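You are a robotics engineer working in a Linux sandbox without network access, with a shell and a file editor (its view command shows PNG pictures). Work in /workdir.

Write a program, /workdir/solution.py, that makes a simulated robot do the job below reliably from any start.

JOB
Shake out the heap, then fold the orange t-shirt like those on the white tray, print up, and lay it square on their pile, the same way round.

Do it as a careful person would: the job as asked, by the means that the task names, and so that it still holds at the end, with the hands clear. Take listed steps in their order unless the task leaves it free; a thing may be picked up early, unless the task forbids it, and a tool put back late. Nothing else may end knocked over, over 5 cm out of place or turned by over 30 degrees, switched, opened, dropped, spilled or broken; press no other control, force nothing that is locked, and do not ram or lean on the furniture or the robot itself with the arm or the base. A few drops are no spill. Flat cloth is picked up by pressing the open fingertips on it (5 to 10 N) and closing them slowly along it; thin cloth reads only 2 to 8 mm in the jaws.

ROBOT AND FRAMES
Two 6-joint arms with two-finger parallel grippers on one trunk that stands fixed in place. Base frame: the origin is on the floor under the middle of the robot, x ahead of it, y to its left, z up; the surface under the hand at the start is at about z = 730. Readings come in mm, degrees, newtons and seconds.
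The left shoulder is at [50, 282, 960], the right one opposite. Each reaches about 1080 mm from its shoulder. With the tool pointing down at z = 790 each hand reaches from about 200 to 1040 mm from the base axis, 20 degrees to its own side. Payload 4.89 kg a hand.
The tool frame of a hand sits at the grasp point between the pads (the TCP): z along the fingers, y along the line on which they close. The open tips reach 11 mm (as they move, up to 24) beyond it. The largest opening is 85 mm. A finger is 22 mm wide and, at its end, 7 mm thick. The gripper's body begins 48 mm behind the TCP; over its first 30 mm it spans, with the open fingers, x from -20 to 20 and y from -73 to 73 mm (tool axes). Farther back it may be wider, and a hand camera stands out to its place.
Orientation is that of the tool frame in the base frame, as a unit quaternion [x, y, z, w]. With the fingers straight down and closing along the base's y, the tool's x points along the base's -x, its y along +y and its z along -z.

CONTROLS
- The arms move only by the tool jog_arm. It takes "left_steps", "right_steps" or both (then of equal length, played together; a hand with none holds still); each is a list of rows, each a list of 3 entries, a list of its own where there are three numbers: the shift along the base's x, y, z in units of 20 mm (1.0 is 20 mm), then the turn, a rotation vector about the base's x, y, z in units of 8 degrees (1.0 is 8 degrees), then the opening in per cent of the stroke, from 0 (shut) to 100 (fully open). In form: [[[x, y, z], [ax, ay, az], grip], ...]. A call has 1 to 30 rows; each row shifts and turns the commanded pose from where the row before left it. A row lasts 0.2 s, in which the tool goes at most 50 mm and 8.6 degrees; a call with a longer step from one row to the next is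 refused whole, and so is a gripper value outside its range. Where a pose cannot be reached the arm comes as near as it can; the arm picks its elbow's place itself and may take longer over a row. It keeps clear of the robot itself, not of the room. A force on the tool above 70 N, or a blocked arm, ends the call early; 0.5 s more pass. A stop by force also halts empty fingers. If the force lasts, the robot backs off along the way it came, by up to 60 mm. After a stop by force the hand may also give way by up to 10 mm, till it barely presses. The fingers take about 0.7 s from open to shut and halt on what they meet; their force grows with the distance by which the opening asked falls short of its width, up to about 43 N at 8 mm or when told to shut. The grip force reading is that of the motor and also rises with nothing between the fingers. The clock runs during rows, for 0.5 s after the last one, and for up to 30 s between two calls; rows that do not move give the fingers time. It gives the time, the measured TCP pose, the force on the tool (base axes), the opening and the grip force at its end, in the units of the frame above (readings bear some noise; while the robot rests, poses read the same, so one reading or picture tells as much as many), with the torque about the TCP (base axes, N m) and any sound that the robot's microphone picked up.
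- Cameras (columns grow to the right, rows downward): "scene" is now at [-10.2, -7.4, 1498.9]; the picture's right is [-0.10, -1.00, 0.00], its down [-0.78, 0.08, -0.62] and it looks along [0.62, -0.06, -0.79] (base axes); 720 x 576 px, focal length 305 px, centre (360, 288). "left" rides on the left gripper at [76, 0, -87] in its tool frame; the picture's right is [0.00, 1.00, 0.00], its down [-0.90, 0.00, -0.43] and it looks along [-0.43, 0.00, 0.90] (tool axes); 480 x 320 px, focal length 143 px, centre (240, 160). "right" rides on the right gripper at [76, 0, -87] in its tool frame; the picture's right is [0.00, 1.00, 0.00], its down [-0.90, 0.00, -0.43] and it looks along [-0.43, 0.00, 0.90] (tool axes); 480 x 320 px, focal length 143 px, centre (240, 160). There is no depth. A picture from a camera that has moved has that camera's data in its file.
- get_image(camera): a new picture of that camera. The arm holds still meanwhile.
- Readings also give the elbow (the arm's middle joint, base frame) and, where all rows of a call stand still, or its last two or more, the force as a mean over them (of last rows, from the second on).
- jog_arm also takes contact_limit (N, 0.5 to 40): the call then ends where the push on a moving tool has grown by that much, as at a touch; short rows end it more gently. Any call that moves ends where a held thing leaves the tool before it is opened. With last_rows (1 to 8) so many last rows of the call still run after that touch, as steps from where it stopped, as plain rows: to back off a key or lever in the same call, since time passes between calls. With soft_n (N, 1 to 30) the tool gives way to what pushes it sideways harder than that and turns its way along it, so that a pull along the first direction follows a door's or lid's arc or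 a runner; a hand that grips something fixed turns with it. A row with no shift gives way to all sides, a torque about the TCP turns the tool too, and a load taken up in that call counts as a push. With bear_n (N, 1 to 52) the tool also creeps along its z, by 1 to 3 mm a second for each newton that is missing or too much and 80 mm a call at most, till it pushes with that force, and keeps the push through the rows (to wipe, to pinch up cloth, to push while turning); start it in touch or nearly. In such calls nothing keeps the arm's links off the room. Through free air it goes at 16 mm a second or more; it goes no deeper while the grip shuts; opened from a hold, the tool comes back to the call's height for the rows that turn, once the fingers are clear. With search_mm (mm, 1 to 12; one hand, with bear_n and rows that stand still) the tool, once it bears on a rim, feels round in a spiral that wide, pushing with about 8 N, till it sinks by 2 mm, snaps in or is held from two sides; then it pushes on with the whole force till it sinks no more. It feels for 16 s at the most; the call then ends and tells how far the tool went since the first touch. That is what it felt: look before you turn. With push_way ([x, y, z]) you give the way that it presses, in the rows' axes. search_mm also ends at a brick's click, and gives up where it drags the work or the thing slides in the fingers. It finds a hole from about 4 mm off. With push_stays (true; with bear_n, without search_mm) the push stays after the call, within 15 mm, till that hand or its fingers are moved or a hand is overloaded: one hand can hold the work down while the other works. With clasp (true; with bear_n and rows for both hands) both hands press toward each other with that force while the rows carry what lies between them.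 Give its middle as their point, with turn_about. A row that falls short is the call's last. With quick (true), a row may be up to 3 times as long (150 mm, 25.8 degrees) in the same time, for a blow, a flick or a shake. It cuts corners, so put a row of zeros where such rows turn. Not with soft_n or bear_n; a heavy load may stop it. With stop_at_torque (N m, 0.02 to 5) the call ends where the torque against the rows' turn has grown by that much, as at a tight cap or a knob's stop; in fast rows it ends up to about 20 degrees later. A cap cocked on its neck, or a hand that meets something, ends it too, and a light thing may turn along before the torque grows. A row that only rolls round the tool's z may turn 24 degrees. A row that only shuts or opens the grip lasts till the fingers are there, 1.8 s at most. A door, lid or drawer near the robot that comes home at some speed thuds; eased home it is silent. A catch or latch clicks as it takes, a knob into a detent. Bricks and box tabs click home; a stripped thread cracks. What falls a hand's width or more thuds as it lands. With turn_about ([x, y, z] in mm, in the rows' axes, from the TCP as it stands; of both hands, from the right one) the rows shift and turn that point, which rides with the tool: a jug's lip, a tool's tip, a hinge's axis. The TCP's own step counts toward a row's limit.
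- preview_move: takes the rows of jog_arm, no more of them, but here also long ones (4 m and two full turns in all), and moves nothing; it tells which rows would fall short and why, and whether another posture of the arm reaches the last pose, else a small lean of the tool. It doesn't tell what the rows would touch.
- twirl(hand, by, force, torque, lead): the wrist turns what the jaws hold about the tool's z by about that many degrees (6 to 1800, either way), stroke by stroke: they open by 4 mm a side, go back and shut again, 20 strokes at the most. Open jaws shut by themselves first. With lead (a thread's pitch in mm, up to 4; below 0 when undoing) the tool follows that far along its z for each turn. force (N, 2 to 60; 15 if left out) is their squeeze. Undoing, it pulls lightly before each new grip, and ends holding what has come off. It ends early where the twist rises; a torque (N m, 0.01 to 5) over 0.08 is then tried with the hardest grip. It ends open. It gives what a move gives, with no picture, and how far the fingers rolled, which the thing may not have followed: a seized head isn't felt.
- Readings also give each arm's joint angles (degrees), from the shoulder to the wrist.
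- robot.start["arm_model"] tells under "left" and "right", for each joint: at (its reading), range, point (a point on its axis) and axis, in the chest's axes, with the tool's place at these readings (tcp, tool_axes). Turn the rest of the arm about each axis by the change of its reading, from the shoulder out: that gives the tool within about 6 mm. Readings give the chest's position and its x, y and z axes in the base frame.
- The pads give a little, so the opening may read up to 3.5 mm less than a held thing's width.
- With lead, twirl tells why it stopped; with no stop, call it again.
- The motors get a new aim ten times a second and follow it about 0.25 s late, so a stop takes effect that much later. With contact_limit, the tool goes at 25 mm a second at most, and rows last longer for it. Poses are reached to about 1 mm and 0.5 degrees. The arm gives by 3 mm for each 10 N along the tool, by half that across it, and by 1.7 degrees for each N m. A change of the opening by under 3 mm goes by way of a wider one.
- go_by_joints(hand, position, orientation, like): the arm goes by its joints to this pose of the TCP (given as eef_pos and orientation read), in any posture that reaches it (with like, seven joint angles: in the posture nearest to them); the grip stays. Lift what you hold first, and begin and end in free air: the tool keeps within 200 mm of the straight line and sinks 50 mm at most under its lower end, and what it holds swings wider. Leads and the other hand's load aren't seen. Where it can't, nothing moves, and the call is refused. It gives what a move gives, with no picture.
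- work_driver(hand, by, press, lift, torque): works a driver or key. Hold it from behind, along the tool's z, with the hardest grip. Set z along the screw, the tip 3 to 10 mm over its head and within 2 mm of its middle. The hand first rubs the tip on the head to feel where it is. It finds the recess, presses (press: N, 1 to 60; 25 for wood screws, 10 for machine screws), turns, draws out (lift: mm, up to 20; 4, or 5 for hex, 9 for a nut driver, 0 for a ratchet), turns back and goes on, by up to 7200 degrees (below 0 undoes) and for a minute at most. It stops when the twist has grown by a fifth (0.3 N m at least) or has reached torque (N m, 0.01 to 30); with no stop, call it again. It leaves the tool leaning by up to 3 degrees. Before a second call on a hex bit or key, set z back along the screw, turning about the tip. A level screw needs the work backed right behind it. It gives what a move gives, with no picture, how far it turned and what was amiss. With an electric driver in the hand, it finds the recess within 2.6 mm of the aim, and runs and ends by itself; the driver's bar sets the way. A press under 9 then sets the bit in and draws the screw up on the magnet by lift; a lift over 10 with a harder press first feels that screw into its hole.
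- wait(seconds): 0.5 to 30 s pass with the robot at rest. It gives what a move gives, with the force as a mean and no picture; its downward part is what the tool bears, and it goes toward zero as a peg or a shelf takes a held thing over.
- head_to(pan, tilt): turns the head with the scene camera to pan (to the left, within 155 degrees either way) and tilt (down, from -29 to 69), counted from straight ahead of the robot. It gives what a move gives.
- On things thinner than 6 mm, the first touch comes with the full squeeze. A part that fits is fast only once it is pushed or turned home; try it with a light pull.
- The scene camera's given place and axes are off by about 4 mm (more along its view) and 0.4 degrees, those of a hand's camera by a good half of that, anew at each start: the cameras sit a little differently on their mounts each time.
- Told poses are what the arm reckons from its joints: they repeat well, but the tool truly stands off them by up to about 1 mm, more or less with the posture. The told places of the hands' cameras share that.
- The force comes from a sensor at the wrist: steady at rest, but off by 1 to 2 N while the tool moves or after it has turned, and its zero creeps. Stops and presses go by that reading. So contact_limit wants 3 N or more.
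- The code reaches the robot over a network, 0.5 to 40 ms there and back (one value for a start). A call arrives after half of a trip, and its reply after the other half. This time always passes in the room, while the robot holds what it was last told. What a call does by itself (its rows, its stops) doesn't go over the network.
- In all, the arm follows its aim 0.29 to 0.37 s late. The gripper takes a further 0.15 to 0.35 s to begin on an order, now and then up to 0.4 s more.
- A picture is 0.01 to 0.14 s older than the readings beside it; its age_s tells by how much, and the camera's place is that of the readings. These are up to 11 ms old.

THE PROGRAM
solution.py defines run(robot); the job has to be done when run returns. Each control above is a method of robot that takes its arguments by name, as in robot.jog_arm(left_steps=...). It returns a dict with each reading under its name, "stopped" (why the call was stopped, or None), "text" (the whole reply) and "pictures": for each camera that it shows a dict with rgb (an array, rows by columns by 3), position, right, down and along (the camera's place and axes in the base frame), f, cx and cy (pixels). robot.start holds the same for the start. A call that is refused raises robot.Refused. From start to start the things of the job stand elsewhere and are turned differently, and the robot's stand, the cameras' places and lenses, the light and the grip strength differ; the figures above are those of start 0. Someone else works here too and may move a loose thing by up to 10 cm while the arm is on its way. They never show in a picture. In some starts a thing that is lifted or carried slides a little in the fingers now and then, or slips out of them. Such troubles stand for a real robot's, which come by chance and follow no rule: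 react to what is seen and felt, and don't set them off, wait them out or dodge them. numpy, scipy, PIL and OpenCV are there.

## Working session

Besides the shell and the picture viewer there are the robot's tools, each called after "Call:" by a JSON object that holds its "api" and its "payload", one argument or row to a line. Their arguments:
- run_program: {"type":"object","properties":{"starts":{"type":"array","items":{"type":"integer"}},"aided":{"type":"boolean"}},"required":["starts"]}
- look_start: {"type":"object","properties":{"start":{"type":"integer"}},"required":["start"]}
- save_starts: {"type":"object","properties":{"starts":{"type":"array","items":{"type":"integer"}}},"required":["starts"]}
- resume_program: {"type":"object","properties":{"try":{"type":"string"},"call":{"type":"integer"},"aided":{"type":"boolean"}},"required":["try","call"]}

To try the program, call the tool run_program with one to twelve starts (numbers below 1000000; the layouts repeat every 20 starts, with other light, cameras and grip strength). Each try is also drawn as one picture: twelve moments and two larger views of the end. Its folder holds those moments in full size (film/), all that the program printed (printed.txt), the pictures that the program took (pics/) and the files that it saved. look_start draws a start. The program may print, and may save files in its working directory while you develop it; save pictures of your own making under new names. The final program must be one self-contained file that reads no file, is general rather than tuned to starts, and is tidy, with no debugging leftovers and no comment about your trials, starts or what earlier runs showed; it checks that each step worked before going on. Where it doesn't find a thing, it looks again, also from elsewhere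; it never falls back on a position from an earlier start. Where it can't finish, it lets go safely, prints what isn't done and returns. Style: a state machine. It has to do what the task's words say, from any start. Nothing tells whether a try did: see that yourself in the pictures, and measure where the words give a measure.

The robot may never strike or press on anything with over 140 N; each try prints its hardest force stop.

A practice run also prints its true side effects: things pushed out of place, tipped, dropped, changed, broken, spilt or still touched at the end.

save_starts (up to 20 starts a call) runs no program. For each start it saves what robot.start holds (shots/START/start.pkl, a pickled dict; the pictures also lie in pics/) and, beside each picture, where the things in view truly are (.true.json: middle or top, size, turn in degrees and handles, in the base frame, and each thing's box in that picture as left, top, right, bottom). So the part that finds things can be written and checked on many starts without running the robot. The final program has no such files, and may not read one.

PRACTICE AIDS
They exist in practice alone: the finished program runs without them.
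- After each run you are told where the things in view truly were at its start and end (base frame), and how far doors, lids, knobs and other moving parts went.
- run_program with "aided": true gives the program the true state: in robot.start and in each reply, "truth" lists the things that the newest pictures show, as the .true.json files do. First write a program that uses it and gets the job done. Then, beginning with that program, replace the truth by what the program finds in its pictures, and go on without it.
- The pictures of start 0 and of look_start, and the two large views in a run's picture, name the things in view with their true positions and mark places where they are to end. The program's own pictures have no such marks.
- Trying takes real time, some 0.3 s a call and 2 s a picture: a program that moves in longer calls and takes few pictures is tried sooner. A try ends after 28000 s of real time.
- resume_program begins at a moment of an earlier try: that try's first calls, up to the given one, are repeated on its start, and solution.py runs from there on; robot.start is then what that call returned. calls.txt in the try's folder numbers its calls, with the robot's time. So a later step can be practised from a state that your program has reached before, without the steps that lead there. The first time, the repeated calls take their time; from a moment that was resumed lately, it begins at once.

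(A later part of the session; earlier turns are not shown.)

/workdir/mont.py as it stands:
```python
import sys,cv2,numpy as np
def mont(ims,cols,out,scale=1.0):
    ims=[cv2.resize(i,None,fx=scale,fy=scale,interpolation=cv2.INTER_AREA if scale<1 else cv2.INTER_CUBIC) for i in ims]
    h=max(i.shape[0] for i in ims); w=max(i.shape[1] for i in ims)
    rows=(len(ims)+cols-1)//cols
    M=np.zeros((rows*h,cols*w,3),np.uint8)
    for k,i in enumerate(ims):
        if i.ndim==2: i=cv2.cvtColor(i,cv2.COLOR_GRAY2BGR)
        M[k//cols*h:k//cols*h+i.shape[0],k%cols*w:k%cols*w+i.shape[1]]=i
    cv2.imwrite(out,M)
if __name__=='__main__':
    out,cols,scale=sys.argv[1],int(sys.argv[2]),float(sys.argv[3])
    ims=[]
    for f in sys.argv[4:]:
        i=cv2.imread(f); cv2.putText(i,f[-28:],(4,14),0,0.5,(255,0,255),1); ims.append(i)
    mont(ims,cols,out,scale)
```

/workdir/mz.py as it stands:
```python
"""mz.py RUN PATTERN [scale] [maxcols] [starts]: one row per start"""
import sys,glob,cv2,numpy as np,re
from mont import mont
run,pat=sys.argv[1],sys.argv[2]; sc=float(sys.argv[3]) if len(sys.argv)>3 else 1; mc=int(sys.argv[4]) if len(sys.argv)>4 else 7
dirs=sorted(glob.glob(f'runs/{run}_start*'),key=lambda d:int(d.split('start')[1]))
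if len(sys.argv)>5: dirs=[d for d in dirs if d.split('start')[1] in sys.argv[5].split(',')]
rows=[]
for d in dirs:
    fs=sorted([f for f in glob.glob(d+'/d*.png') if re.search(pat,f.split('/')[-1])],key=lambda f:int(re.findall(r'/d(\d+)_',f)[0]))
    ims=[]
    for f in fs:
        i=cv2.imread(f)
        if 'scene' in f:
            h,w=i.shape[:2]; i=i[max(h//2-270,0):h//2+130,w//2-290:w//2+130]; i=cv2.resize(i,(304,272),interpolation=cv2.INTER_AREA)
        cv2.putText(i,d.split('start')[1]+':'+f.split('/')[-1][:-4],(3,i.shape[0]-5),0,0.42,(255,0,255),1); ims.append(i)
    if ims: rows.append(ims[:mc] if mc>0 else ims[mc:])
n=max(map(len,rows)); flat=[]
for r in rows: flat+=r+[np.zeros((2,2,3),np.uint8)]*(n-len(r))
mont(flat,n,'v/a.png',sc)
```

Call:
{"api": "run_program", "payload": {
  "starts": [40,41,42,43,44,45,46,47,49,50,52,59],
  "aided": true
}}

```text
start 40: the program ran to its end; ended at 265 s after 144 calls; force stops 0; side effects: none; picture: runs/019_start40/film.png
truly, at the start (base frame, mm): orange club t-shirt middle [556.0, 0.0, 765.0], its own corners (two of the hem, then the upper outer ends) [[637.0, -5.0, 732.0], [561.0, -23.0, 731.0], [539.0, 98.0, 731.0], [617.0, -73.0, 733.0]], the middle of its top edge [465.0, 53.0, 731.0], 17% lying open; folded orange t-shirt middle [419.0, -359.0, 786.0], turned -120.0 degrees; folded orange t-shirt middle [418.0, -362.0, 765.0], turned -118.0 degrees; folded orange t-shirt middle [426.0, -360.0, 744.0], turned -121.0 degrees; white shirt tray middle [422.0, -364.0, 735.0], turned -120.0 degrees; gray shirt tote middle [783.0, -435.0, 772.0], turned 97.0 degrees
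truly, at the end (base frame, mm): orange club t-shirt middle [412.0, -354.0, 808.0], its own corners (two of the hem, then the upper outer ends) [[523.0, -346.0, 805.0], [467.0, -445.0, 803.0], [466.0, -379.0, 801.0], [445.0, -395.0, 810.0]], the middle of its top edge [530.0, -402.0, 798.0], 30% lying open; folded orange t-shirt middle [418.0, -358.0, 786.0], turned -120.0 degrees; folded orange t-shirt middle [416.0, -361.0, 765.0], turned -119.0 degrees; folded orange t-shirt middle [424.0, -359.0, 744.0], turned -121.0 degrees; white shirt tray middle [422.0, -363.0, 735.0], turned -120.0 degrees
Done: the shirt is folded and lies square on the pile.

start 41: the program ran to its end; ended at 258 s after 141 calls; force stops 0; side effects: none; picture: runs/019_start41/film.png
truly, at the start (base frame, mm): orange club t-shirt middle [556.0, 0.0, 765.0], its own corners (two of the hem, then the upper outer ends) [[637.0, -4.0, 732.0], [561.0, -23.0, 731.0], [539.0, 98.0, 731.0], [617.0, -73.0, 733.0]], the middle of its top edge [465.0, 53.0, 731.0], 17% lying open; gray shirt tote middle [795.0, -455.0, 772.0], turned 70.0 degrees; folded orange t-shirt middle [359.0, -380.0, 786.0], turned -89.0 degrees; folded orange t-shirt middle [365.0, -385.0, 765.0], turned -88.0 degrees; folded orange t-shirt middle [367.0, -381.0, 744.0], turned -91.0 degrees; white shirt tray middle [364.0, -383.0, 735.0], turned -90.0 degrees
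truly, at the end (base frame, mm): orange club t-shirt middle [350.0, -391.0, 808.0], its own corners (two of the hem, then the upper outer ends) [[444.0, -345.0, 806.0], [427.0, -436.0, 810.0], [404.0, -391.0, 804.0], [390.0, -373.0, 808.0]], the middle of its top edge [476.0, -394.0, 798.0], 29% lying open; folded orange t-shirt middle [359.0, -380.0, 786.0], turned -89.0 degrees; folded orange t-shirt middle [365.0, -385.0, 765.0], turned -88.0 degrees; folded orange t-shirt middle [367.0, -381.0, 744.0], turned -91.0 degrees; white shirt tray middle [364.0, -383.0, 735.0], turned -90.0 degrees
Done: the shirt is folded and lies square on the pile.

start 42: the program ran to its end; ended at 259 s after 140 calls; force stops 0; side effects: none; picture: runs/019_start42/film.png
truly, at the start (base frame, mm): orange club t-shirt middle [656.0, 0.0, 765.0], its own corners (two of the hem, then the upper outer ends) [[737.0, -5.0, 732.0], [661.0, -23.0, 731.0], [639.0, 98.0, 731.0], [717.0, -73.0, 733.0]], the middle of its top edge [565.0, 53.0, 731.0], 17% lying open; folded orange t-shirt middle [517.0, -320.0, 786.0], turned -114.0 degrees; folded orange t-shirt middle [516.0, -327.0, 765.0], turned -112.0 degrees; folded orange t-shirt middle [524.0, -322.0, 744.0], turned -115.0 degrees; white shirt tray middle [520.0, -325.0, 735.0], turned -114.0 degrees
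truly, at the end (base frame, mm): orange club t-shirt middle [522.0, -323.0, 810.0], its own corners (two of the hem, then the upper outer ends) [[611.0, -346.0, 805.0], [600.0, -363.0, 810.0], [553.0, -339.0, 801.0], [553.0, -304.0, 813.0]], the middle of its top edge [628.0, -373.0, 789.0], 26% lying open; folded orange t-shirt middle [515.0, -319.0, 786.0], turned -114.0 degrees; folded orange t-shirt middle [514.0, -326.0, 765.0], turned -112.0 degrees; folded orange t-shirt middle [522.0, -321.0, 744.0], turned -115.0 degrees; white shirt tray middle [519.0, -325.0, 735.0], turned -114.0 degrees
Done: the shirt is folded and lies square on the pile.

start 43: the program ran to its end; ended at 244 s after 130 calls; force stops 0; side effects: none; picture: runs/019_start43/film.png
truly, at the start (base frame, mm): orange club t-shirt middle [556.0, -50.0, 765.0], its own corners (two of the hem, then the upper outer ends) [[637.0, -55.0, 732.0], [561.0, -73.0, 731.0], [539.0, 48.0, 731.0], [617.0, -123.0, 733.0]], the middle of its top edge [465.0, 3.0, 731.0], 17% lying open; gray shirt tote middle [831.0, -478.0, 772.0], turned 96.0 degrees; folded orange t-shirt middle [404.0, -320.0, 786.0], turned -75.0 degrees; folded orange t-shirt middle [410.0, -321.0, 765.0], turned -73.0 degrees; folded orange t-shirt middle [414.0, -313.0, 744.0], turned -76.0 degrees; white shirt tray middle [409.0, -322.0, 735.0], turned -75.0 degrees
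truly, at the end (base frame, mm): orange club t-shirt middle [408.0, -329.0, 809.0], its own corners (two of the hem, then the upper outer ends) [[491.0, -251.0, 809.0], [525.0, -349.0, 804.0], [448.0, -367.0, 805.0], [408.0, -266.0, 815.0]], the middle of its top edge [525.0, -307.0, 797.0], 28% lying open; folded orange t-shirt middle [404.0, -320.0, 786.0], turned -74.0 degrees; folded orange t-shirt middle [410.0, -321.0, 765.0], turned -73.0 degrees; folded orange t-shirt middle [414.0, -313.0, 744.0], turned -76.0 degrees; white shirt tray middle [408.0, -322.0, 735.0], turned -75.0 degrees
Done: the shirt is folded and lies square on the pile.

start 44: the program ran to its end; ended at 334 s after 194 calls; force stops 0; side effects: none; picture: runs/019_start44/film.png
truly, at the start (base frame, mm): orange club t-shirt middle [574.0, 20.0, 765.0], its own corners (two of the hem, then the upper outer ends) [[493.0, 25.0, 732.0], [569.0, 43.0, 731.0], [591.0, -78.0, 731.0], [513.0, 93.0, 733.0]], the middle of its top edge [665.0, -33.0, 731.0], 17% lying open; folded orange t-shirt middle [421.0, -310.0, 786.0], turned -71.0 degrees; folded orange t-shirt middle [427.0, -314.0, 765.0], turned -70.0 degrees; folded orange t-shirt middle [431.0, -304.0, 744.0], turned -73.0 degrees; gray shirt tote middle [820.0, -487.0, 772.0], turned 91.0 degrees; white shirt tray middle [426.0, -311.0, 735.0], turned -71.0 degrees
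truly, at the end (base frame, mm): orange club t-shirt middle [625.0, 114.0, 733.0], its own corners (two of the hem, then the upper outer ends) [[880.0, -57.0, 732.0], [563.0, -182.0, 732.0], [338.0, 136.0, 742.0], [820.0, 326.0, 739.0]], the middle of its top edge [552.0, 296.0, 732.0], 96% lying open; folded orange t-shirt middle [421.0, -310.0, 786.0], turned -71.0 degrees; folded orange t-shirt middle [427.0, -314.0, 765.0], turned -70.0 degrees; folded orange t-shirt middle [431.0, -304.0, 744.0], turned -73.0 degrees; white shirt tray middle [426.0, -311.0, 735.0], turned -71.0 degrees

start 45: the program ran to its end; ended at 291 s after 161 calls; force stops 0; side effects: none; picture: runs/019_start45/film.png
truly, at the start (base frame, mm): orange club t-shirt middle [574.0, 20.0, 765.0], its own corners (two of the hem, then the upper outer ends) [[493.0, 25.0, 732.0], [569.0, 43.0, 731.0], [591.0, -78.0, 731.0], [513.0, 93.0, 733.0]], the middle of its top edge [665.0, -33.0, 731.0], 17% lying open; folded orange t-shirt middle [376.0, -357.0, 786.0], turned -100.0 degrees; folded orange t-shirt middle [377.0, -371.0, 765.0], turned -99.0 degrees; folded orange t-shirt middle [384.0, -367.0, 744.0], turned -102.0 degrees; white shirt tray middle [380.0, -361.0, 735.0], turned -100.0 degrees; gray shirt tote middle [833.0, -499.0, 772.0], turned 85.0 degrees
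truly, at the end (base frame, mm): orange club t-shirt middle [370.0, -357.0, 808.0], its own corners (two of the hem, then the upper outer ends) [[492.0, -328.0, 804.0], [466.0, -449.0, 804.0], [409.0, -385.0, 805.0], [410.0, -325.0, 803.0]], the middle of its top edge [485.0, -383.0, 802.0], 28% lying open; folded orange t-shirt middle [376.0, -357.0, 786.0], turned -100.0 degrees; folded orange t-shirt middle [377.0, -371.0, 765.0], turned -99.0 degrees; folded orange t-shirt middle [384.0, -367.0, 744.0], turned -102.0 degrees; white shirt tray middle [380.0, -361.0, 735.0], turned -100.0 degrees
Done: the shirt is folded and lies square on the pile.

start 46: the program ran to its end; ended at 243 s after 135 calls; force stops 0; side effects: none; picture: runs/019_start46/film.png
truly, at the start (base frame, mm): orange club t-shirt middle [574.0, 20.0, 765.0], its own corners (two of the hem, then the upper outer ends) [[493.0, 25.0, 732.0], [569.0, 43.0, 731.0], [591.0, -78.0, 731.0], [513.0, 93.0, 733.0]], the middle of its top edge [665.0, -33.0, 731.0], 17% lying open; gray shirt tote middle [806.0, -444.0, 772.0], turned 84.0 degrees; folded orange t-shirt middle [378.0, -304.0, 786.0], turned -82.0 degrees; folded orange t-shirt middle [385.0, -305.0, 765.0], turned -81.0 degrees; folded orange t-shirt middle [390.0, -299.0, 744.0], turned -84.0 degrees; white shirt tray middle [383.0, -307.0, 735.0], turned -83.0 degrees
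truly, at the end (base frame, mm): orange club t-shirt middle [379.0, -311.0, 809.0], its own corners (two of the hem, then the upper outer ends) [[468.0, -239.0, 806.0], [486.0, -359.0, 809.0], [407.0, -357.0, 802.0], [395.0, -272.0, 801.0]], the middle of its top edge [497.0, -304.0, 798.0], 29% lying open; folded orange t-shirt middle [378.0, -305.0, 786.0], turned -83.0 degrees; folded orange t-shirt middle [384.0, -306.0, 765.0], turned -82.0 degrees; folded orange t-shirt middle [389.0, -300.0, 744.0], turned -85.0 degrees; white shirt tray middle [381.0, -307.0, 735.0], turned -83.0 degrees
Done: the shirt is folded and lies square on the pile.

start 47: the program ran to its end; ended at 301 s after 168 calls; force stops 0; side effects: none; picture: runs/019_start47/film.png
truly, at the start (base frame, mm): orange club t-shirt middle [674.0, -80.0, 765.0], its own corners (two of the hem, then the upper outer ends) [[593.0, -75.0, 732.0], [669.0, -57.0, 731.0], [691.0, -178.0, 731.0], [613.0, -7.0, 733.0]], the middle of its top edge [765.0, -133.0, 731.0], 17% lying open; folded orange t-shirt middle [490.0, -389.0, 786.0], turned -70.0 degrees; folded orange t-shirt middle [496.0, -394.0, 765.0], turned -69.0 degrees; folded orange t-shirt middle [500.0, -384.0, 744.0], turned -71.0 degrees; white shirt tray middle [495.0, -390.0, 735.0], turned -70.0 degrees; gray shirt tote middle [883.0, -556.0, 772.0], turned 76.0 degrees
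truly, at the end (base frame, mm): orange club t-shirt middle [490.0, -395.0, 809.0], its own corners (two of the hem, then the upper outer ends) [[550.0, -329.0, 819.0], [600.0, -416.0, 809.0], [529.0, -410.0, 801.0], [489.0, -331.0, 809.0]], the middle of its top edge [606.0, -363.0, 798.0], 28% lying open; folded orange t-shirt middle [489.0, -389.0, 786.0], turned -70.0 degrees; folded orange t-shirt middle [495.0, -394.0, 765.0], turned -68.0 degrees; folded orange t-shirt middle [499.0, -384.0, 744.0], turned -71.0 degrees; white shirt tray middle [495.0, -391.0, 735.0], turned -70.0 degrees
Done: the shirt is folded and lies square on the pile.

start 49: the program ran to its end; ended at 270 s after 150 calls; force stops 0; side effects: none; picture: runs/019_start49/film.png
truly, at the start (base frame, mm): orange club t-shirt middle [574.0, 20.0, 765.0], its own corners (two of the hem, then the upper outer ends) [[493.0, 25.0, 732.0], [569.0, 43.0, 731.0], [591.0, -78.0, 731.0], [513.0, 93.0, 733.0]], the middle of its top edge [665.0, -33.0, 731.0], 17% lying open; folded orange t-shirt middle [372.0, -366.0, 786.0], turned -84.0 degrees; folded orange t-shirt middle [378.0, -367.0, 765.0], turned -82.0 degrees; gray shirt tote middle [822.0, -393.0, 772.0], turned 98.0 degrees; folded orange t-shirt middle [384.0, -362.0, 744.0], turned -85.0 degrees; white shirt tray middle [377.0, -369.0, 735.0], turned -84.0 degrees
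truly, at the end (base frame, mm): orange club t-shirt middle [363.0, -367.0, 809.0], its own corners (two of the hem, then the upper outer ends) [[462.0, -303.0, 804.0], [461.0, -398.0, 807.0], [385.0, -414.0, 805.0], [385.0, -314.0, 805.0]], the middle of its top edge [480.0, -351.0, 799.0], 28% lying open; folded orange t-shirt middle [371.0, -366.0, 786.0], turned -84.0 degrees; folded orange t-shirt middle [378.0, -367.0, 765.0], turned -82.0 degrees; folded orange t-shirt middle [383.0, -362.0, 744.0], turned -85.0 degrees; white shirt tray middle [376.0, -369.0, 735.0], turned -84.0 degrees
Done: the shirt is folded and lies square on the pile.

start 50: the program ran to its end; ended at 277 s after 150 calls; force stops 0; side effects: none; picture: runs/019_start50/film.png
truly, at the start (base frame, mm): orange club t-shirt middle [574.0, 20.0, 765.0], its own corners (two of the hem, then the upper outer ends) [[493.0, 25.0, 732.0], [569.0, 43.0, 731.0], [591.0, -78.0, 731.0], [513.0, 93.0, 733.0]], the middle of its top edge [665.0, -33.0, 731.0], 17% lying open; folded orange t-shirt middle [398.0, -358.0, 786.0], turned -107.0 degrees; folded orange t-shirt middle [399.0, -371.0, 765.0], turned -105.0 degrees; folded orange t-shirt middle [406.0, -364.0, 744.0], turned -108.0 degrees
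truly, at the end (base frame, mm): orange club t-shirt middle [485.0, -420.0, 819.0], its own corners (two of the hem, then the upper outer ends) [[478.0, -485.0, 792.0], [395.0, -408.0, 803.0], [483.0, -429.0, 821.0], [422.0, -412.0, 799.0]], the middle of its top edge [503.0, -509.0, 753.0], 15% lying open; folded orange t-shirt middle [447.0, -366.0, 786.0], turned -104.0 degrees; folded orange t-shirt middle [438.0, -380.0, 765.0], turned -106.0 degrees; folded orange t-shirt middle [444.0, -374.0, 744.0], turned -109.0 degrees; white shirt tray middle [418.0, -365.0, 735.0], turned -107.0 degrees; gray shirt tote middle [816.0, -495.0, 772.0], turned 89.0 degrees
take_back: a move was stopped: stopped in row 7 (left hand): the held thing left the tool; the commanded pose is now the measured one

start 52: the program ran to its end; ended at 345 s after 192 calls; force stops 0; side effects: none; picture: runs/019_start52/film.png
truly, at the start (base frame, mm): orange club t-shirt middle [574.0, 20.0, 765.0], its own corners (two of the hem, then the upper outer ends) [[493.0, 25.0, 732.0], [569.0, 43.0, 731.0], [591.0, -78.0, 731.0], [513.0, 93.0, 733.0]], the middle of its top edge [665.0, -33.0, 731.0], 17% lying open; gray shirt tote middle [826.0, -488.0, 772.0], turned 89.0 degrees; folded orange t-shirt middle [392.0, -327.0, 786.0], turned -108.0 degrees; folded orange t-shirt middle [392.0, -338.0, 765.0], turned -107.0 degrees; folded orange t-shirt middle [399.0, -332.0, 744.0], turned -110.0 degrees; white shirt tray middle [395.0, -331.0, 735.0], turned -109.0 degrees
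truly, at the end (base frame, mm): orange club t-shirt middle [391.0, -328.0, 809.0], its own corners (two of the hem, then the upper outer ends) [[507.0, -325.0, 807.0], [484.0, -414.0, 806.0], [399.0, -369.0, 803.0], [387.0, -265.0, 810.0]], the middle of its top edge [504.0, -362.0, 803.0], 28% lying open; folded orange t-shirt middle [393.0, -327.0, 786.0], turned -108.0 degrees; folded orange t-shirt middle [393.0, -338.0, 765.0], turned -107.0 degrees; folded orange t-shirt middle [400.0, -332.0, 744.0], turned -110.0 degrees; white shirt tray middle [395.0, -331.0, 735.0], turned -108.0 degrees
Done: the shirt is folded and lies square on the pile.

start 59: the program ran to its end; ended at 267 s after 170 calls; force stops 0; side effects: none; picture: runs/019_start59/film.png
truly, at the start (base frame, mm): orange club t-shirt middle [556.0, 0.0, 765.0], its own corners (two of the hem, then the upper outer ends) [[637.0, -4.0, 732.0], [561.0, -23.0, 731.0], [539.0, 98.0, 731.0], [617.0, -73.0, 733.0]], the middle of its top edge [465.0, 53.0, 731.0], 17% lying open; folded orange t-shirt middle [419.0, -250.0, 786.0], turned -75.0 degrees; folded orange t-shirt middle [426.0, -251.0, 765.0], turned -74.0 degrees; folded orange t-shirt middle [430.0, -243.0, 744.0], turned -76.0 degrees; white shirt tray middle [424.0, -252.0, 735.0], turned -75.0 degrees; gray shirt tote middle [829.0, -506.0, 772.0], turned 86.0 degrees
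truly, at the end (base frame, mm): orange club t-shirt middle [574.0, 228.0, 738.0], its own corners (two of the hem, then the upper outer ends) [[853.0, 262.0, 732.0], [668.0, 64.0, 732.0], [350.0, 69.0, 739.0], [655.0, 344.0, 739.0]], the middle of its top edge [399.0, 342.0, 739.0], 71% lying open; folded orange t-shirt middle [419.0, -250.0, 786.0], turned -75.0 degrees; folded orange t-shirt middle [426.0, -251.0, 765.0], turned -74.0 degrees; folded orange t-shirt middle [430.0, -243.0, 744.0], turned -76.0 degrees; white shirt tray middle [424.0, -252.0, 735.0], turned -75.0 degrees
fold_side: the cloth is not where it was seen
shake_out: the cloth is not where it was seen
shake_out: the cloth is not where it was seen
shake_out: the cloth is not where it was seen
```

```bash
cd /workdir; python3 mz.py 019 'inspect' 0.72 8 40,41,42,43,44,45; cp v/a.png v/b.png; python3 mz.py 019 'inspect' 0.72 8 46,47,49,50,52,59; grep -h "FOLDED\|CHECK\|SHIFT \[[^0]" runs/019_*/log.txt | cut -c10-290
```

```text
t=201.7 #118 FOLDED 40 size [197.3, 465.9] out 12 fill 0.96 [641.6, 124.4] 293.1 aim [212.1, 236.4] in fit [[-97.9, 13.9], [99.4, 13.9], [99.4, 479.9], [-97.9, 479.9]]
t=226.0 #128 FOLDED 40 size [202.5, 236.8] out 6 fill 0.93 logo [-6.9, 27.9] from collar -23 [702.7, -16.2] 474.1 aim [212.1, 236.4] in fit [[105.1, 516.8], [-97.4, 520.3], [-101.5, 283.6], [101.0, 280.0]]
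t=255.6 #140 CHECK 40 finish dz 31 logo [-9.1, -18.9] over [19.2, 7.0] [7.6, 13.5] out 8 TRUE ([[100.6, 116.1], [107.1, -110.3], [-122.5, -89.8], [-97.7, 116.8]], [-18.2, -116.5], 828.0)
t=196.3 #115 FOLDED 41 size [198.3, 472.9] out 8 fill 0.96 [585.3, 204.8] 290.3 aim [211.1, 237.1] in fit [[-103.0, 11.5], [95.3, 8.1], [103.5, 480.9], [-94.7, 484.4]]
t=221.3 #125 FOLDED 41 size [203.7, 243.1] out 3 fill 0.95 logo [-2.3, 30.8] from collar -18 [641.7, 58.6] 470.8 aim [211.1, 237.1] in fit [[110.1, 521.7], [-93.6, 527.1], [-100.0, 284.1], [103.7, 278.7]]
t=248.6 #137 CHECK 41 finish dz 29 logo [5.7, -19.2] over [-0.8, 9.2] [20.8, 15.1] out 7 TRUE ([[100.2, 120.2], [117.2, -91.7], [-87.6, -112.6], [-97.8, 121.3]], [9.4, -113.7], 831.0)
t=198.1 #114 FOLDED 42 size [194.9, 468.7] out 6 fill 0.96 [601.8, 207.8] 291.5 aim [209.0, 233.9] in fit [[-96.9, 12.9], [98.0, 11.2], [102.1, 479.9], [-92.8, 481.6]]
t=222.3 #124 FOLDED 42 size [194.3, 218.0] out 7 fill 0.93 logo [-2.0, 26.9] from collar -32 [649.1, 76.8] 473.0 aim [209.0, 233.9] in fit [[100.6, 491.2], [-93.6, 498.0], [-101.2, 280.1], [93.0, 273.3]]
t=250.0 #136 CHECK 42 finish dz 33 logo [-1.1, -30.8] over [-1.0, 6.9] [3.2, -0.2] out 4 TRUE ([[99.2, 99.1], [105.7, -104.7], [-105.8, -111.2], [-100.8, 104.0]], [1.2, -118.9], 835.0)
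t=181.5 #104 FOLDED 43 size [202.1, 473.1] out 7 fill 0.96 [622.4, 177.8] 293.9 aim [212.3, 237.1] in fit [[-98.2, 5.3], [103.8, 7.1], [99.7, 480.1], [-102.3, 478.3]]
t=206.5 #114 FOLDED 43 size [201.7, 232.7] out 6 fill 0.94 logo [1.8, 31.4] from collar -21 [682.5, 45.3] 473.9 aim [212.3, 237.1] in fit [[100.6, 505.4], [-101.1, 503.6], [-99.1, 271.0], [102.7, 272.7]]
t=235.2 #126 CHECK 43 finish dz 30 logo [9.4, -23.6] over [-2.4, 8.4] [18.6, -0.8] out 5 TRUE ([[-97.8, 102.7], [103.5, 102.1], [112.7, -104.9], [-92.8, -111.7]], [15.8, -118.1], 832.0)
t=229.5 #134 FOLDED 45 size [201.7, 479.3] out 9 fill 0.96 [592.1, 208.7] 293.2 aim [209.1, 234.5] in fit [[-97.2, 5.2], [104.5, 7.0], [100.3, 486.3], [-101.4, 484.5]]
t=253.0 #144 FOLDED 45 size [202.5, 243.8] out 5 fill 0.94 logo [-1.5, 35.9] from collar -10 [648.4, 71.9] 474.7 aim [209.1, 234.5] in fit [[101.4, 513.8], [-101.1, 517.3], [-105.3, 273.6], [97.1, 270.0]]
t=281.4 #157 CHECK 45 finish dz 27 logo [-1.2, -14.0] over [4.3, 6.7] [13.3, 10.5] out 6 TRUE ([[99.9, 117.6], [114.4, -96.8], [-97.9, -105.7], [-96.7, 117.0]], [5.3, -108.8], 831.0)
t=181.3 #110 FOLDED 46 size [213.8, 472.6] out 8 fill 0.95 [616.7, 161.0] 292.2 aim [215.3, 240.2] in fit [[-101.8, 6.2], [111.9, 9.9], [103.7, 482.4], [-110.0, 478.7]]
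t=204.8 #119 FOLDED 46 size [216.4, 236.1] out 8 fill 0.94 logo [4.1, 28.3] from collar -25 [671.3, 24.9] 472.2 aim [215.3, 240.2] in fit [[103.5, 510.8], [-112.8, 507.0], [-108.7, 270.9], [107.7, 274.7]]
t=234.4 #131 CHECK 46 finish dz 34 logo [7.4, -29.9] over [3.9, 7.7] [12.1, 3.2] out 7 TRUE ([[-102.7, 107.4], [107.9, 110.3], [116.9, -107.5], [-103.2, -107.7]], [15.2, -116.6], 830.0)
t=238.6 #142 FOLDED 47 size [202.5, 471.7] out 8 fill 0.96 [650.7, 125.8] 293.5 aim [211.3, 236.1] in fit [[-98.9, 7.6], [103.6, 5.8], [107.7, 477.6], [-94.8, 479.3]]
t=262.9 #152 FOLDED 47 size [204.0, 238.3] out 8 fill 0.95 logo [2.6, 28.5] from collar -21 [714.6, -16.3] 472.0 aim [211.3, 236.1] in fit [[107.5, 519.2], [-96.5, 515.7], [-92.3, 277.4], [111.6, 281.0]]
t=291.5 #164 CHECK 47 finish dz 28 logo [8.1, -25.3] over [-2.2, 7.3] [15.3, 7.0] out 4 TRUE ([[-98.2, 113.8], [106.2, 115.9], [120.2, -94.7], [-90.5, -105.5]], [14.9, -112.9], 833.0)
t=209.2 #124 FOLDED 49 size [202.1, 473.2] out 7 fill 0.96 [590.3, 188.6] 297.4 aim [210.2, 234.1] in fit [[-103.8, 10.2], [98.4, 10.2], [98.4, 483.4], [-103.8, 483.4]]
t=233.1 #134 FOLDED 49 size [203.4, 233.4] out 6 fill 0.93 logo [-2.4, 29.1] from collar -22 [653.1, 61.5] 479.4 aim [210.2, 234.1] in fit [[100.3, 501.6], [-103.0, 508.7], [-111.1, 275.4], [92.2, 268.3]]
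t=260.8 #146 CHECK 49 finish dz 31 logo [-4.5, -23.5] over [5.8, 3.8] [3.5, 12.8] out 5 TRUE ([[-101.5, 114.1], [99.6, 117.2], [107.4, -106.5], [-99.0, -107.2]], [-3.5, -113.8], 833.0)
t=192.5 #109 FOLDED 50 size [208.3, 467.6] out 7 fill 0.96 [620.5, 157.6] 293.6 aim [216.0, 240.8] in fit [[-109.3, 13.6], [99.0, 9.9], [107.2, 477.5], [-101.1, 481.1]]
t=216.1 #118 FOLDED 50 size [210.4, 239.8] out 12 fill 0.94 logo [1.0, 18.9] from collar -34 [683.8, 14.5] 473.6 aim [216.0, 240.8] in fit [[109.7, 519.9], [-100.6, 523.6], [-104.8, 283.9], [105.5, 280.2]]
t=243.2 #130 CHECK 50 take_back dz 2 logo [-16.2, -48.5] over [54.0, 162.5] [16.7, -44.2] out 34 TRUE ([[68.3, -21.0], [115.1, -159.8], [21.6, -208.4], [-54.4, -76.6]], [108.8, -135.0], 1019.0)
t=276.6 #150 CHECK 50 take_back dz 75 logo [32.5, -169.1] over [-17.3, 63.5] [1.4, -63.8] out 25 TRUE ([[53.3, -8.2], [116.8, -182.2], [58.5, -196.3], [-70.1, -62.7]], [109.9, -138.4], 870.0)
t=283.5 #166 FOLDED 52 size [202.1, 477.2] out 10 fill 0.96 [604.0, 169.3] 292.2 aim [211.8, 236.8] in fit [[-101.4, 3.9], [100.7, 3.9], [100.7, 481.1], [-101.4, 481.1]]
t=309.0 #176 FOLDED 52 size [202.3, 218.1] out 6 fill 0.96 logo [3.6, 33.7] from collar -27 [653.7, 46.0] 474.2 aim [211.8, 236.8] in fit [[103.9, 480.9], [-98.2, 488.0], [-105.8, 270.0], [96.3, 263.0]]
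t=336.4 #188 CHECK 52 finish dz 35 logo [1.3, -19.5] over [3.4, 8.7] [4.2, -0.6] out 6 TRUE ([[101.0, 100.5], [112.9, -109.1], [-104.4, -109.0], [-96.0, 110.8]], [-4.8, -117.1], 831.0)
```

View /workdir/v/b.png

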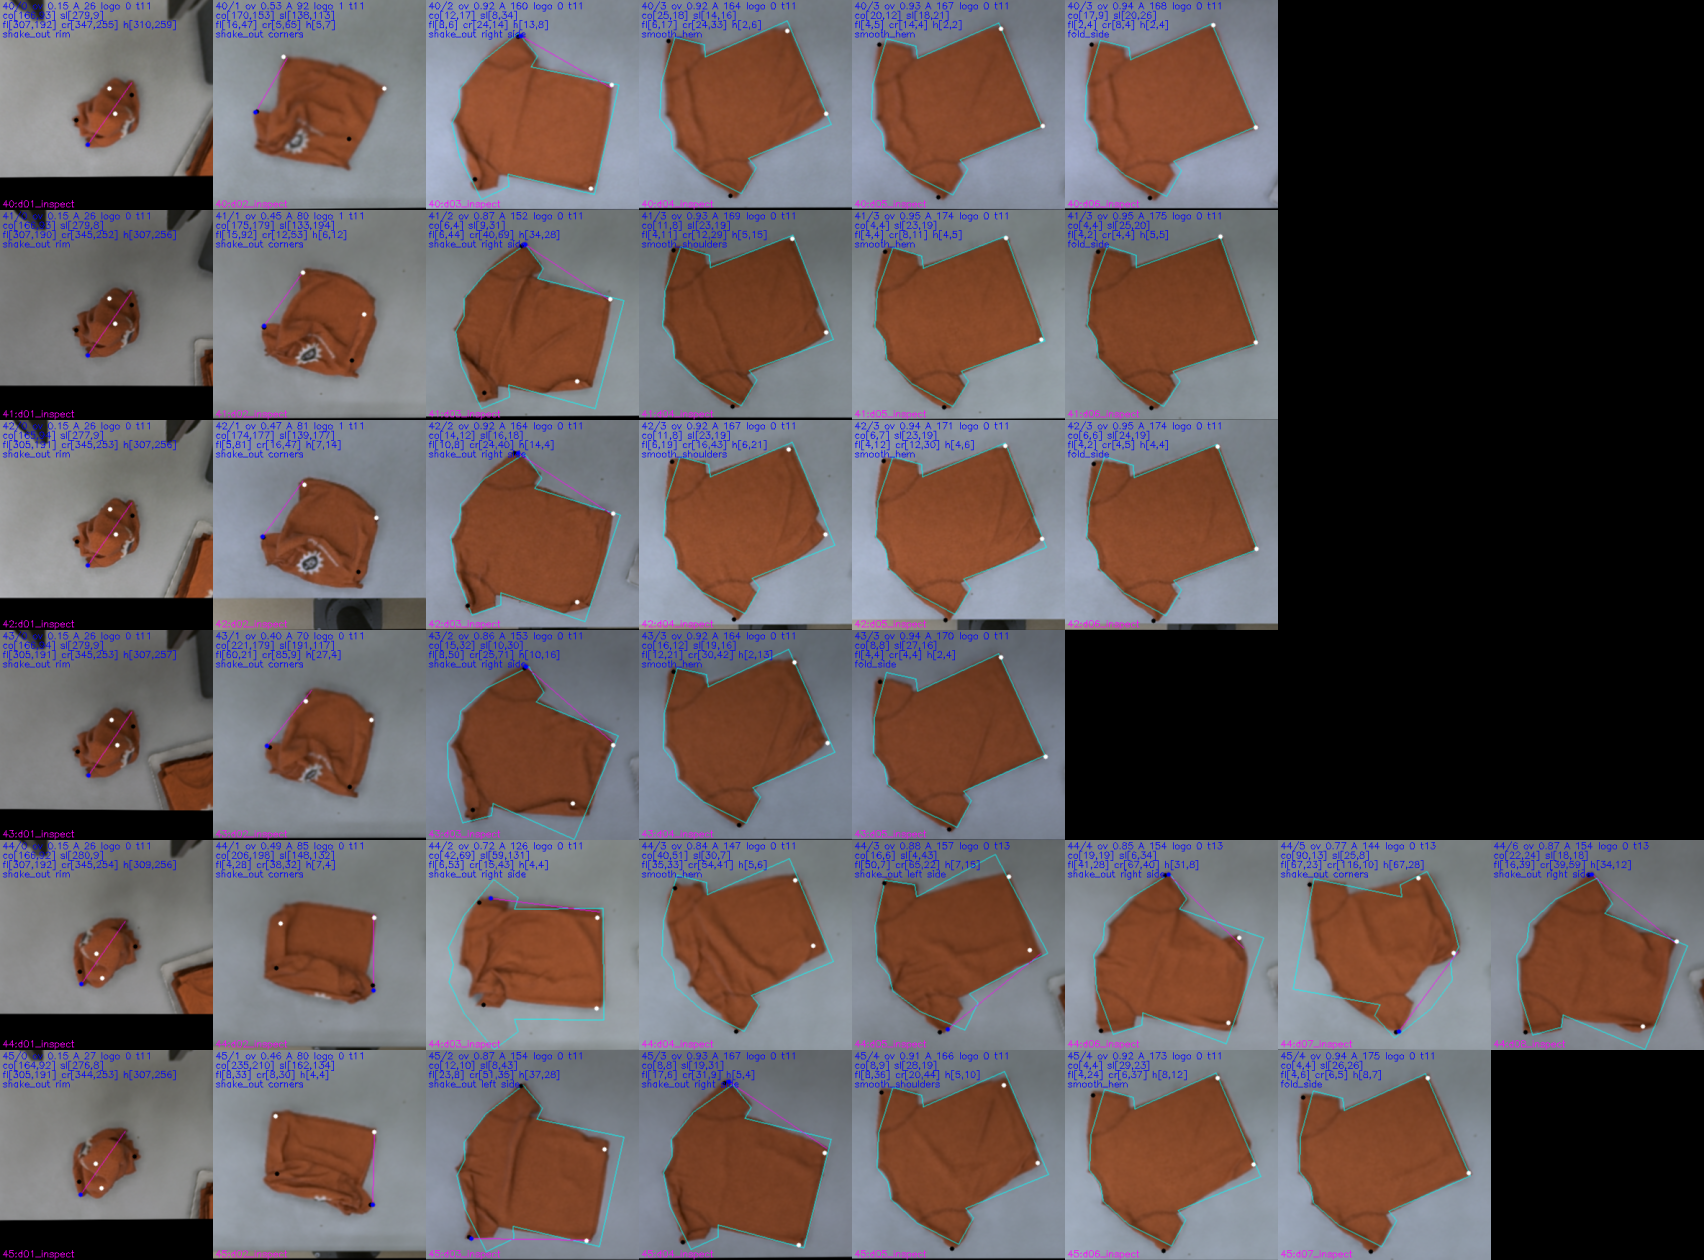

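View /workdir/v/a.png

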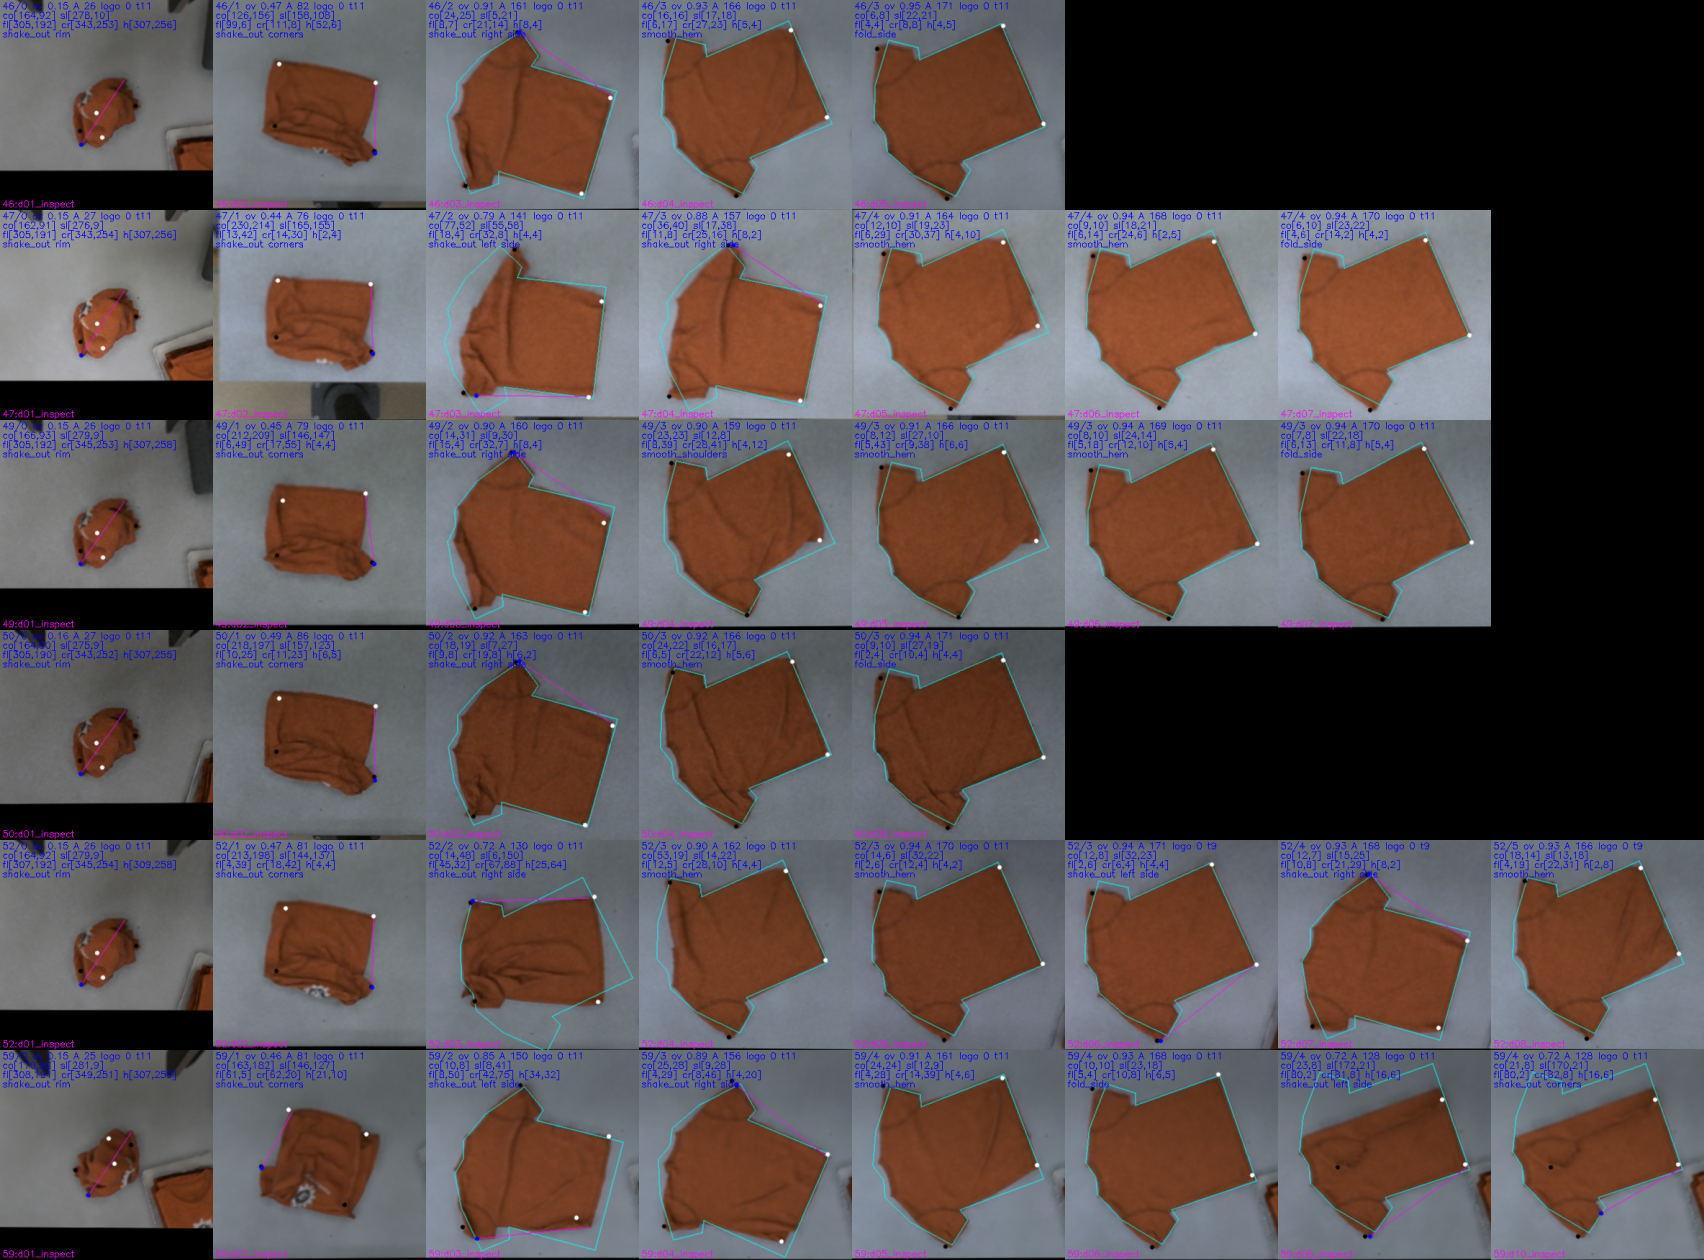

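```bash
cd /workdir; sed -n '/STATE stack/,$p' runs/019_start50/log.txt | cut -c10-300 | grep -v "^.*preview" | head -60; python3 mz.py 019 'folded|final|profile|recover' 0.55 6 40,41,42,43,45;  cp v/a.png v/b.png; python3 mz.py 019 'folded|final|profile|recover' 0.55 6 46,47,49,50,52
```

```text
t=212.6 #116 STATE stack
t=216.1 #117   jog 14 {}  ([727.4, 34.0, 1031.5], 85.0, [-0.4, 0.9, 0.0]) ([519.3, -330.1, 1132.7], 85.0, [3.0, 1.9, -0.1]) 
t=216.1 #118   pic left {'own_corners': [[757.0, -33.0, 738.0], [680.0, -64.0, 737.0], [652.0, -7.0, 735.0], [743.0, 26.0, 739.0]], 'neck': [733.0, -85.0, 732.0], 'lies_open': 0.29, 'top_z': 772.0, 'centre': [682.0, 22.0, 744.0], 'corners': [[541.0, 77.0, 742.0], [646.0, -133.0, 743.0], [81
t=216.1 #118 FOLDED 50 size [210.4, 239.8] out 12 fill 0.94 logo [1.0, 18.9] from collar -34 [683.8, 14.5] 473.6 aim [216.0, 240.8] in fit [[109.7, 519.9], [-100.6, 523.6], [-104.8, 283.9], [105.5, 280.2]]
t=221.6 #119   jog 24 {}  ([716.7, 145.2, 780.9], 44.4, [2.4, -1.4, -0.9]) ([567.0, 78.7, 781.2], 44.4, [1.0, 1.1, 0.5]) 
t=222.6 #120   jog 2 {}  ([717.2, 144.7, 759.7], 44.8, [0.8, -2.1, 6.4]) ([566.7, 79.2, 760.3], 44.8, [0.0, 0.1, 7.9]) 
t=224.7 #121   jog 7 {}  ([725.6, 124.6, 767.4], 6.6, [2.0, -0.9, -0.6]) ([575.4, 59.3, 767.7], 7.3, [1.2, 1.5, 0.4]) 
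t=230.6 #122   jog 26 {}  ([573.2, -327.1, 1080.2], 6.6, [1.6, -1.6, -0.4]) ([529.4, -487.6, 1080.8], 7.3, [2.7, 2.8, -0.7]) 
t=230.6 #123   pic left {'own_corners': [[560.0, -371.0, 869.0], [534.0, -444.0, 876.0], [524.0, -437.0, 936.0], [553.0, -353.0, 931.0]], 'neck': [558.0, -406.0, 844.0], 'lies_open': 0.08, 'top_z': 1081.0, 'centre': [556.0, -412.0, 965.0], 'corners': [[516.0, -511.0, 1004.0], [566.0, -513.0
t=230.6 #124   pic right {'own_corners': [[559.0, -371.0, 869.0], [532.0, -444.0, 876.0], [523.0, -437.0, 936.0], [553.0, -353.0, 931.0]], 'neck': [557.0, -406.0, 844.0], 'lies_open': 0.08, 'top_z': 1081.0, 'centre': [555.0, -412.0, 965.0], 'corners': [[516.0, -511.0, 1004.0], [565.0, -512.
t=230.6 #124 SHIFT [0.0, 0.0]
t=234.8 #125   jog 17 {}  ([342.6, -261.5, 825.4], 6.3, [-6.2, 0.9, 7.6]) ([295.6, -420.1, 823.9], 6.6, [-13.6, 0.3, 14.5]) 
t=237.8 #126   jog 5 {}  ([410.2, -280.7, 968.0], 34.3, [1.2, -0.9, -1.7]) ([364.1, -439.4, 967.9], 33.6, [1.5, 1.9, -3.2]) 
t=237.8 #126 STATE check
t=241.8 #127   jog 16 {}  ([519.3, 429.6, 1133.1], 85.0, [1.6, -0.9, -1.0]) ([450.2, -534.0, 1142.4], 85.0, [-0.3, -0.1, -1.2]) 
t=241.8 #128   pic right {'own_corners': [[489.0, -467.0, 819.0], [392.0, -515.0, 919.0], [463.0, -492.0, 934.0], [425.0, -415.0, 797.0]], 'neck': [472.0, -539.0, 834.0], 'lies_open': 0.12, 'top_z': 1138.0, 'centre': [464.0, -491.0, 948.0], 'corners': [[390.0, -505.0, 922.0], [498.0, -584.0
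t=243.2 #129   jog 4 {}  ([520.5, 430.0, 1133.3], 85.0, [1.4, -0.2, -0.8]) ([538.2, -430.1, 1023.8], 85.0, [-0.2, -0.2, 0.2]) 
t=243.2 #130   pic right {'own_corners': [[485.0, -481.0, 799.0], [429.0, -420.0, 830.0], [489.0, -433.0, 828.0], [426.0, -414.0, 801.0]], 'neck': [500.0, -507.0, 761.0], 'lies_open': 0.15, 'top_z': 1019.0, 'centre': [513.0, -423.0, 853.0], 'corners': [[402.0, -436.0, 801.0], [522.0, -520.0
t=243.2 #130 PILE ([500.9, -387.5], np.float64(166.7), [224.1, 332.0], np.float64(781.7), 'out 34', [-16.0, 110.8])
t=243.2 #130 CHECK 50 take_back dz 2 logo [-16.2, -48.5] over [54.0, 162.5] [16.7, -44.2] out 34 TRUE ([[68.3, -21.0], [115.1, -159.8], [21.6, -208.4], [-54.4, -76.6]], [108.8, -135.0], 1019.0)
t=243.2 #130 STATE take_back
t=247.8 #131   jog 19 {}  ([451.8, -299.9, 840.9], 50.0, [2.0, -0.9, -0.5]) ([408.0, -446.9, 840.0], 50.4, [2.6, 2.9, 0.7]) 
t=248.8 #132   jog 2 {}  ([451.7, -299.5, 817.3], 50.0, [1.9, -1.0, 2.1]) ([409.8, -448.0, 820.6], 51.4, [4.0, 2.5, 10.9]) 
t=250.7 #133   jog 1 {}  ([451.8, -299.3, 815.6], 50.4, [2.0, -0.9, 3.0]) ([409.9, -447.6, 820.3], 50.8, [2.7, 1.7, 7.7]) 
t=251.6 #134   jog 1 {}  ([451.7, -299.4, 815.1], 50.4, [2.1, 0.0, 4.3]) ([409.8, -447.6, 820.1], 50.8, [2.7, 1.6, 7.2]) 
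t=260.2 #135   jog 7 {} stopped in row 7 (left hand): the held thing left the tool; the commanded pose is now the measured one ([451.3, -299.3, 822.3], 0.0, [1.6, -1.3, -0.5]) ([408.1, -446.0, 829.0], 2.8, [2.9, 2.6, -0.5]) TEXT clock: 260.2 | left_eef_pos: [451.3, -299.3, 822.3] | left_ori
t=260.2 #135 PRINT take_back: a move was stopped: stopped in row 7 (left hand): the held thing left the tool; the commanded pose is now the measured one
t=260.2 #135 STATE recover
t=260.2 #136   pic scene {'own_corners': [[478.0, -485.0, 793.0], [395.0, -408.0, 805.0], [482.0, -429.0, 818.0], [422.0, -412.0, 798.0]], 'neck': [504.0, -509.0, 752.0], 'lies_open': 0.15, 'top_z': 865.0, 'centre': [483.0, -421.0, 819.0], 'corners': [[395.0, -408.0, 805.0], [539.0, -530.0,
t=260.2 #136 STATE release
t=262.3 #137   jog 4 {}  ([451.4, -299.3, 967.6], 50.4, [1.7, -1.1, -0.7]) ([408.0, -446.5, 973.8], 50.0, [2.4, 2.2, -0.6]) 
t=262.3 #137 STATE survey
t=266.3 #138   jog 16 {}  ([519.9, 430.5, 1132.7], 85.0, [1.2, -1.5, -0.6]) ([520.3, -329.1, 1133.0], 84.7, [2.9, 2.4, -1.2]) 
t=266.3 #139   pic scene {'own_corners': [[478.0, -485.0, 792.0], [395.0, -408.0, 803.0], [483.0, -429.0, 821.0], [422.0, -412.0, 799.0]], 'neck': [503.0, -509.0, 753.0], 'lies_open': 0.15, 'top_z': 870.0, 'centre': [485.0, -420.0, 819.0], 'corners': [[394.0, -418.0, 815.0], [543.0, -528.0,
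t=267.7 #141   pic scene {'own_corners': [[478.0, -485.0, 792.0], [395.0, -408.0, 803.0], [483.0, -429.0, 821.0], [422.0, -412.0, 799.0]], 'neck': [503.0, -509.0, 753.0], 'lies_open': 0.15, 'top_z': 870.0, 'centre': [485.0, -420.0, 819.0], 'corners': [[394.0, -418.0, 815.0], [543.0, -528.0,
t=269.4 #143   pic scene {'own_corners': [[478.0, -485.0, 792.0], [395.0, -408.0, 803.0], [483.0, -429.0, 821.0], [422.0, -412.0, 799.0]], 'neck': [503.0, -509.0, 753.0], 'lies_open': 0.15, 'top_z': 870.0, 'centre': [485.0, -420.0, 819.0], 'corners': [[394.0, -418.0, 815.0], [543.0, -528.0,
t=270.8 #145   pic scene {'own_corners': [[478.0, -485.0, 792.0], [395.0, -408.0, 803.0], [483.0, -429.0, 821.0], [422.0, -412.0, 799.0]], 'neck': [503.0, -509.0, 753.0], 'lies_open': 0.15, 'top_z': 870.0, 'centre': [485.0, -420.0, 819.0], 'corners': [[394.0, -418.0, 815.0], [543.0, -528.0,
t=272.1 #146 STATE check
t=274.9 #147   jog 11 {}  ([520.4, 429.1, 1132.6], 85.0, [1.4, -0.4, -1.2]) ([449.7, -535.4, 1142.6], 84.7, [0.3, 0.0, -0.2]) 
t=274.9 #148   pic right {'own_corners': [[478.0, -485.0, 792.0], [395.0, -408.0, 803.0], [483.0, -429.0, 821.0], [422.0, -412.0, 799.0]], 'neck': [503.0, -509.0, 753.0], 'lies_open': 0.15, 'top_z': 870.0, 'centre': [485.0, -420.0, 819.0], 'corners': [[394.0, -418.0, 815.0], [543.0, -528.0,
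t=276.6 #149   jog 5 {}  ([519.3, 430.1, 1132.5], 85.0, [1.8, -0.3, -0.9]) ([503.5, -393.2, 1022.7], 84.7, [0.0, -0.1, -0.1]) 
t=276.6 #150   pic right {'own_corners': [[478.0, -485.0, 792.0], [395.0, -408.0, 803.0], [483.0, -429.0, 821.0], [422.0, -412.0, 799.0]], 'neck': [503.0, -509.0, 753.0], 'lies_open': 0.15, 'top_z': 870.0, 'centre': [485.0, -420.0, 819.0], 'corners': [[394.0, -418.0, 815.0], [543.0, -528.0,
t=276.6 #150 PILE ([450.6, -380.6], np.float64(-13.0), [170.1, 206.8], np.float64(854.8), 'out 25', [-34.5, 57.4])
t=276.6 #150 CHECK 50 take_back dz 75 logo [32.5, -169.1] over [-17.3, 63.5] [1.4, -63.8] out 25 TRUE ([[53.3, -8.2], [116.8, -182.2], [58.5, -196.3], [-70.1, -62.7]], [109.9, -138.4], 870.0)
t=276.6 #150 STATE take_back
t=276.6 #150 CAPPED
t=276.6 #150 END
```

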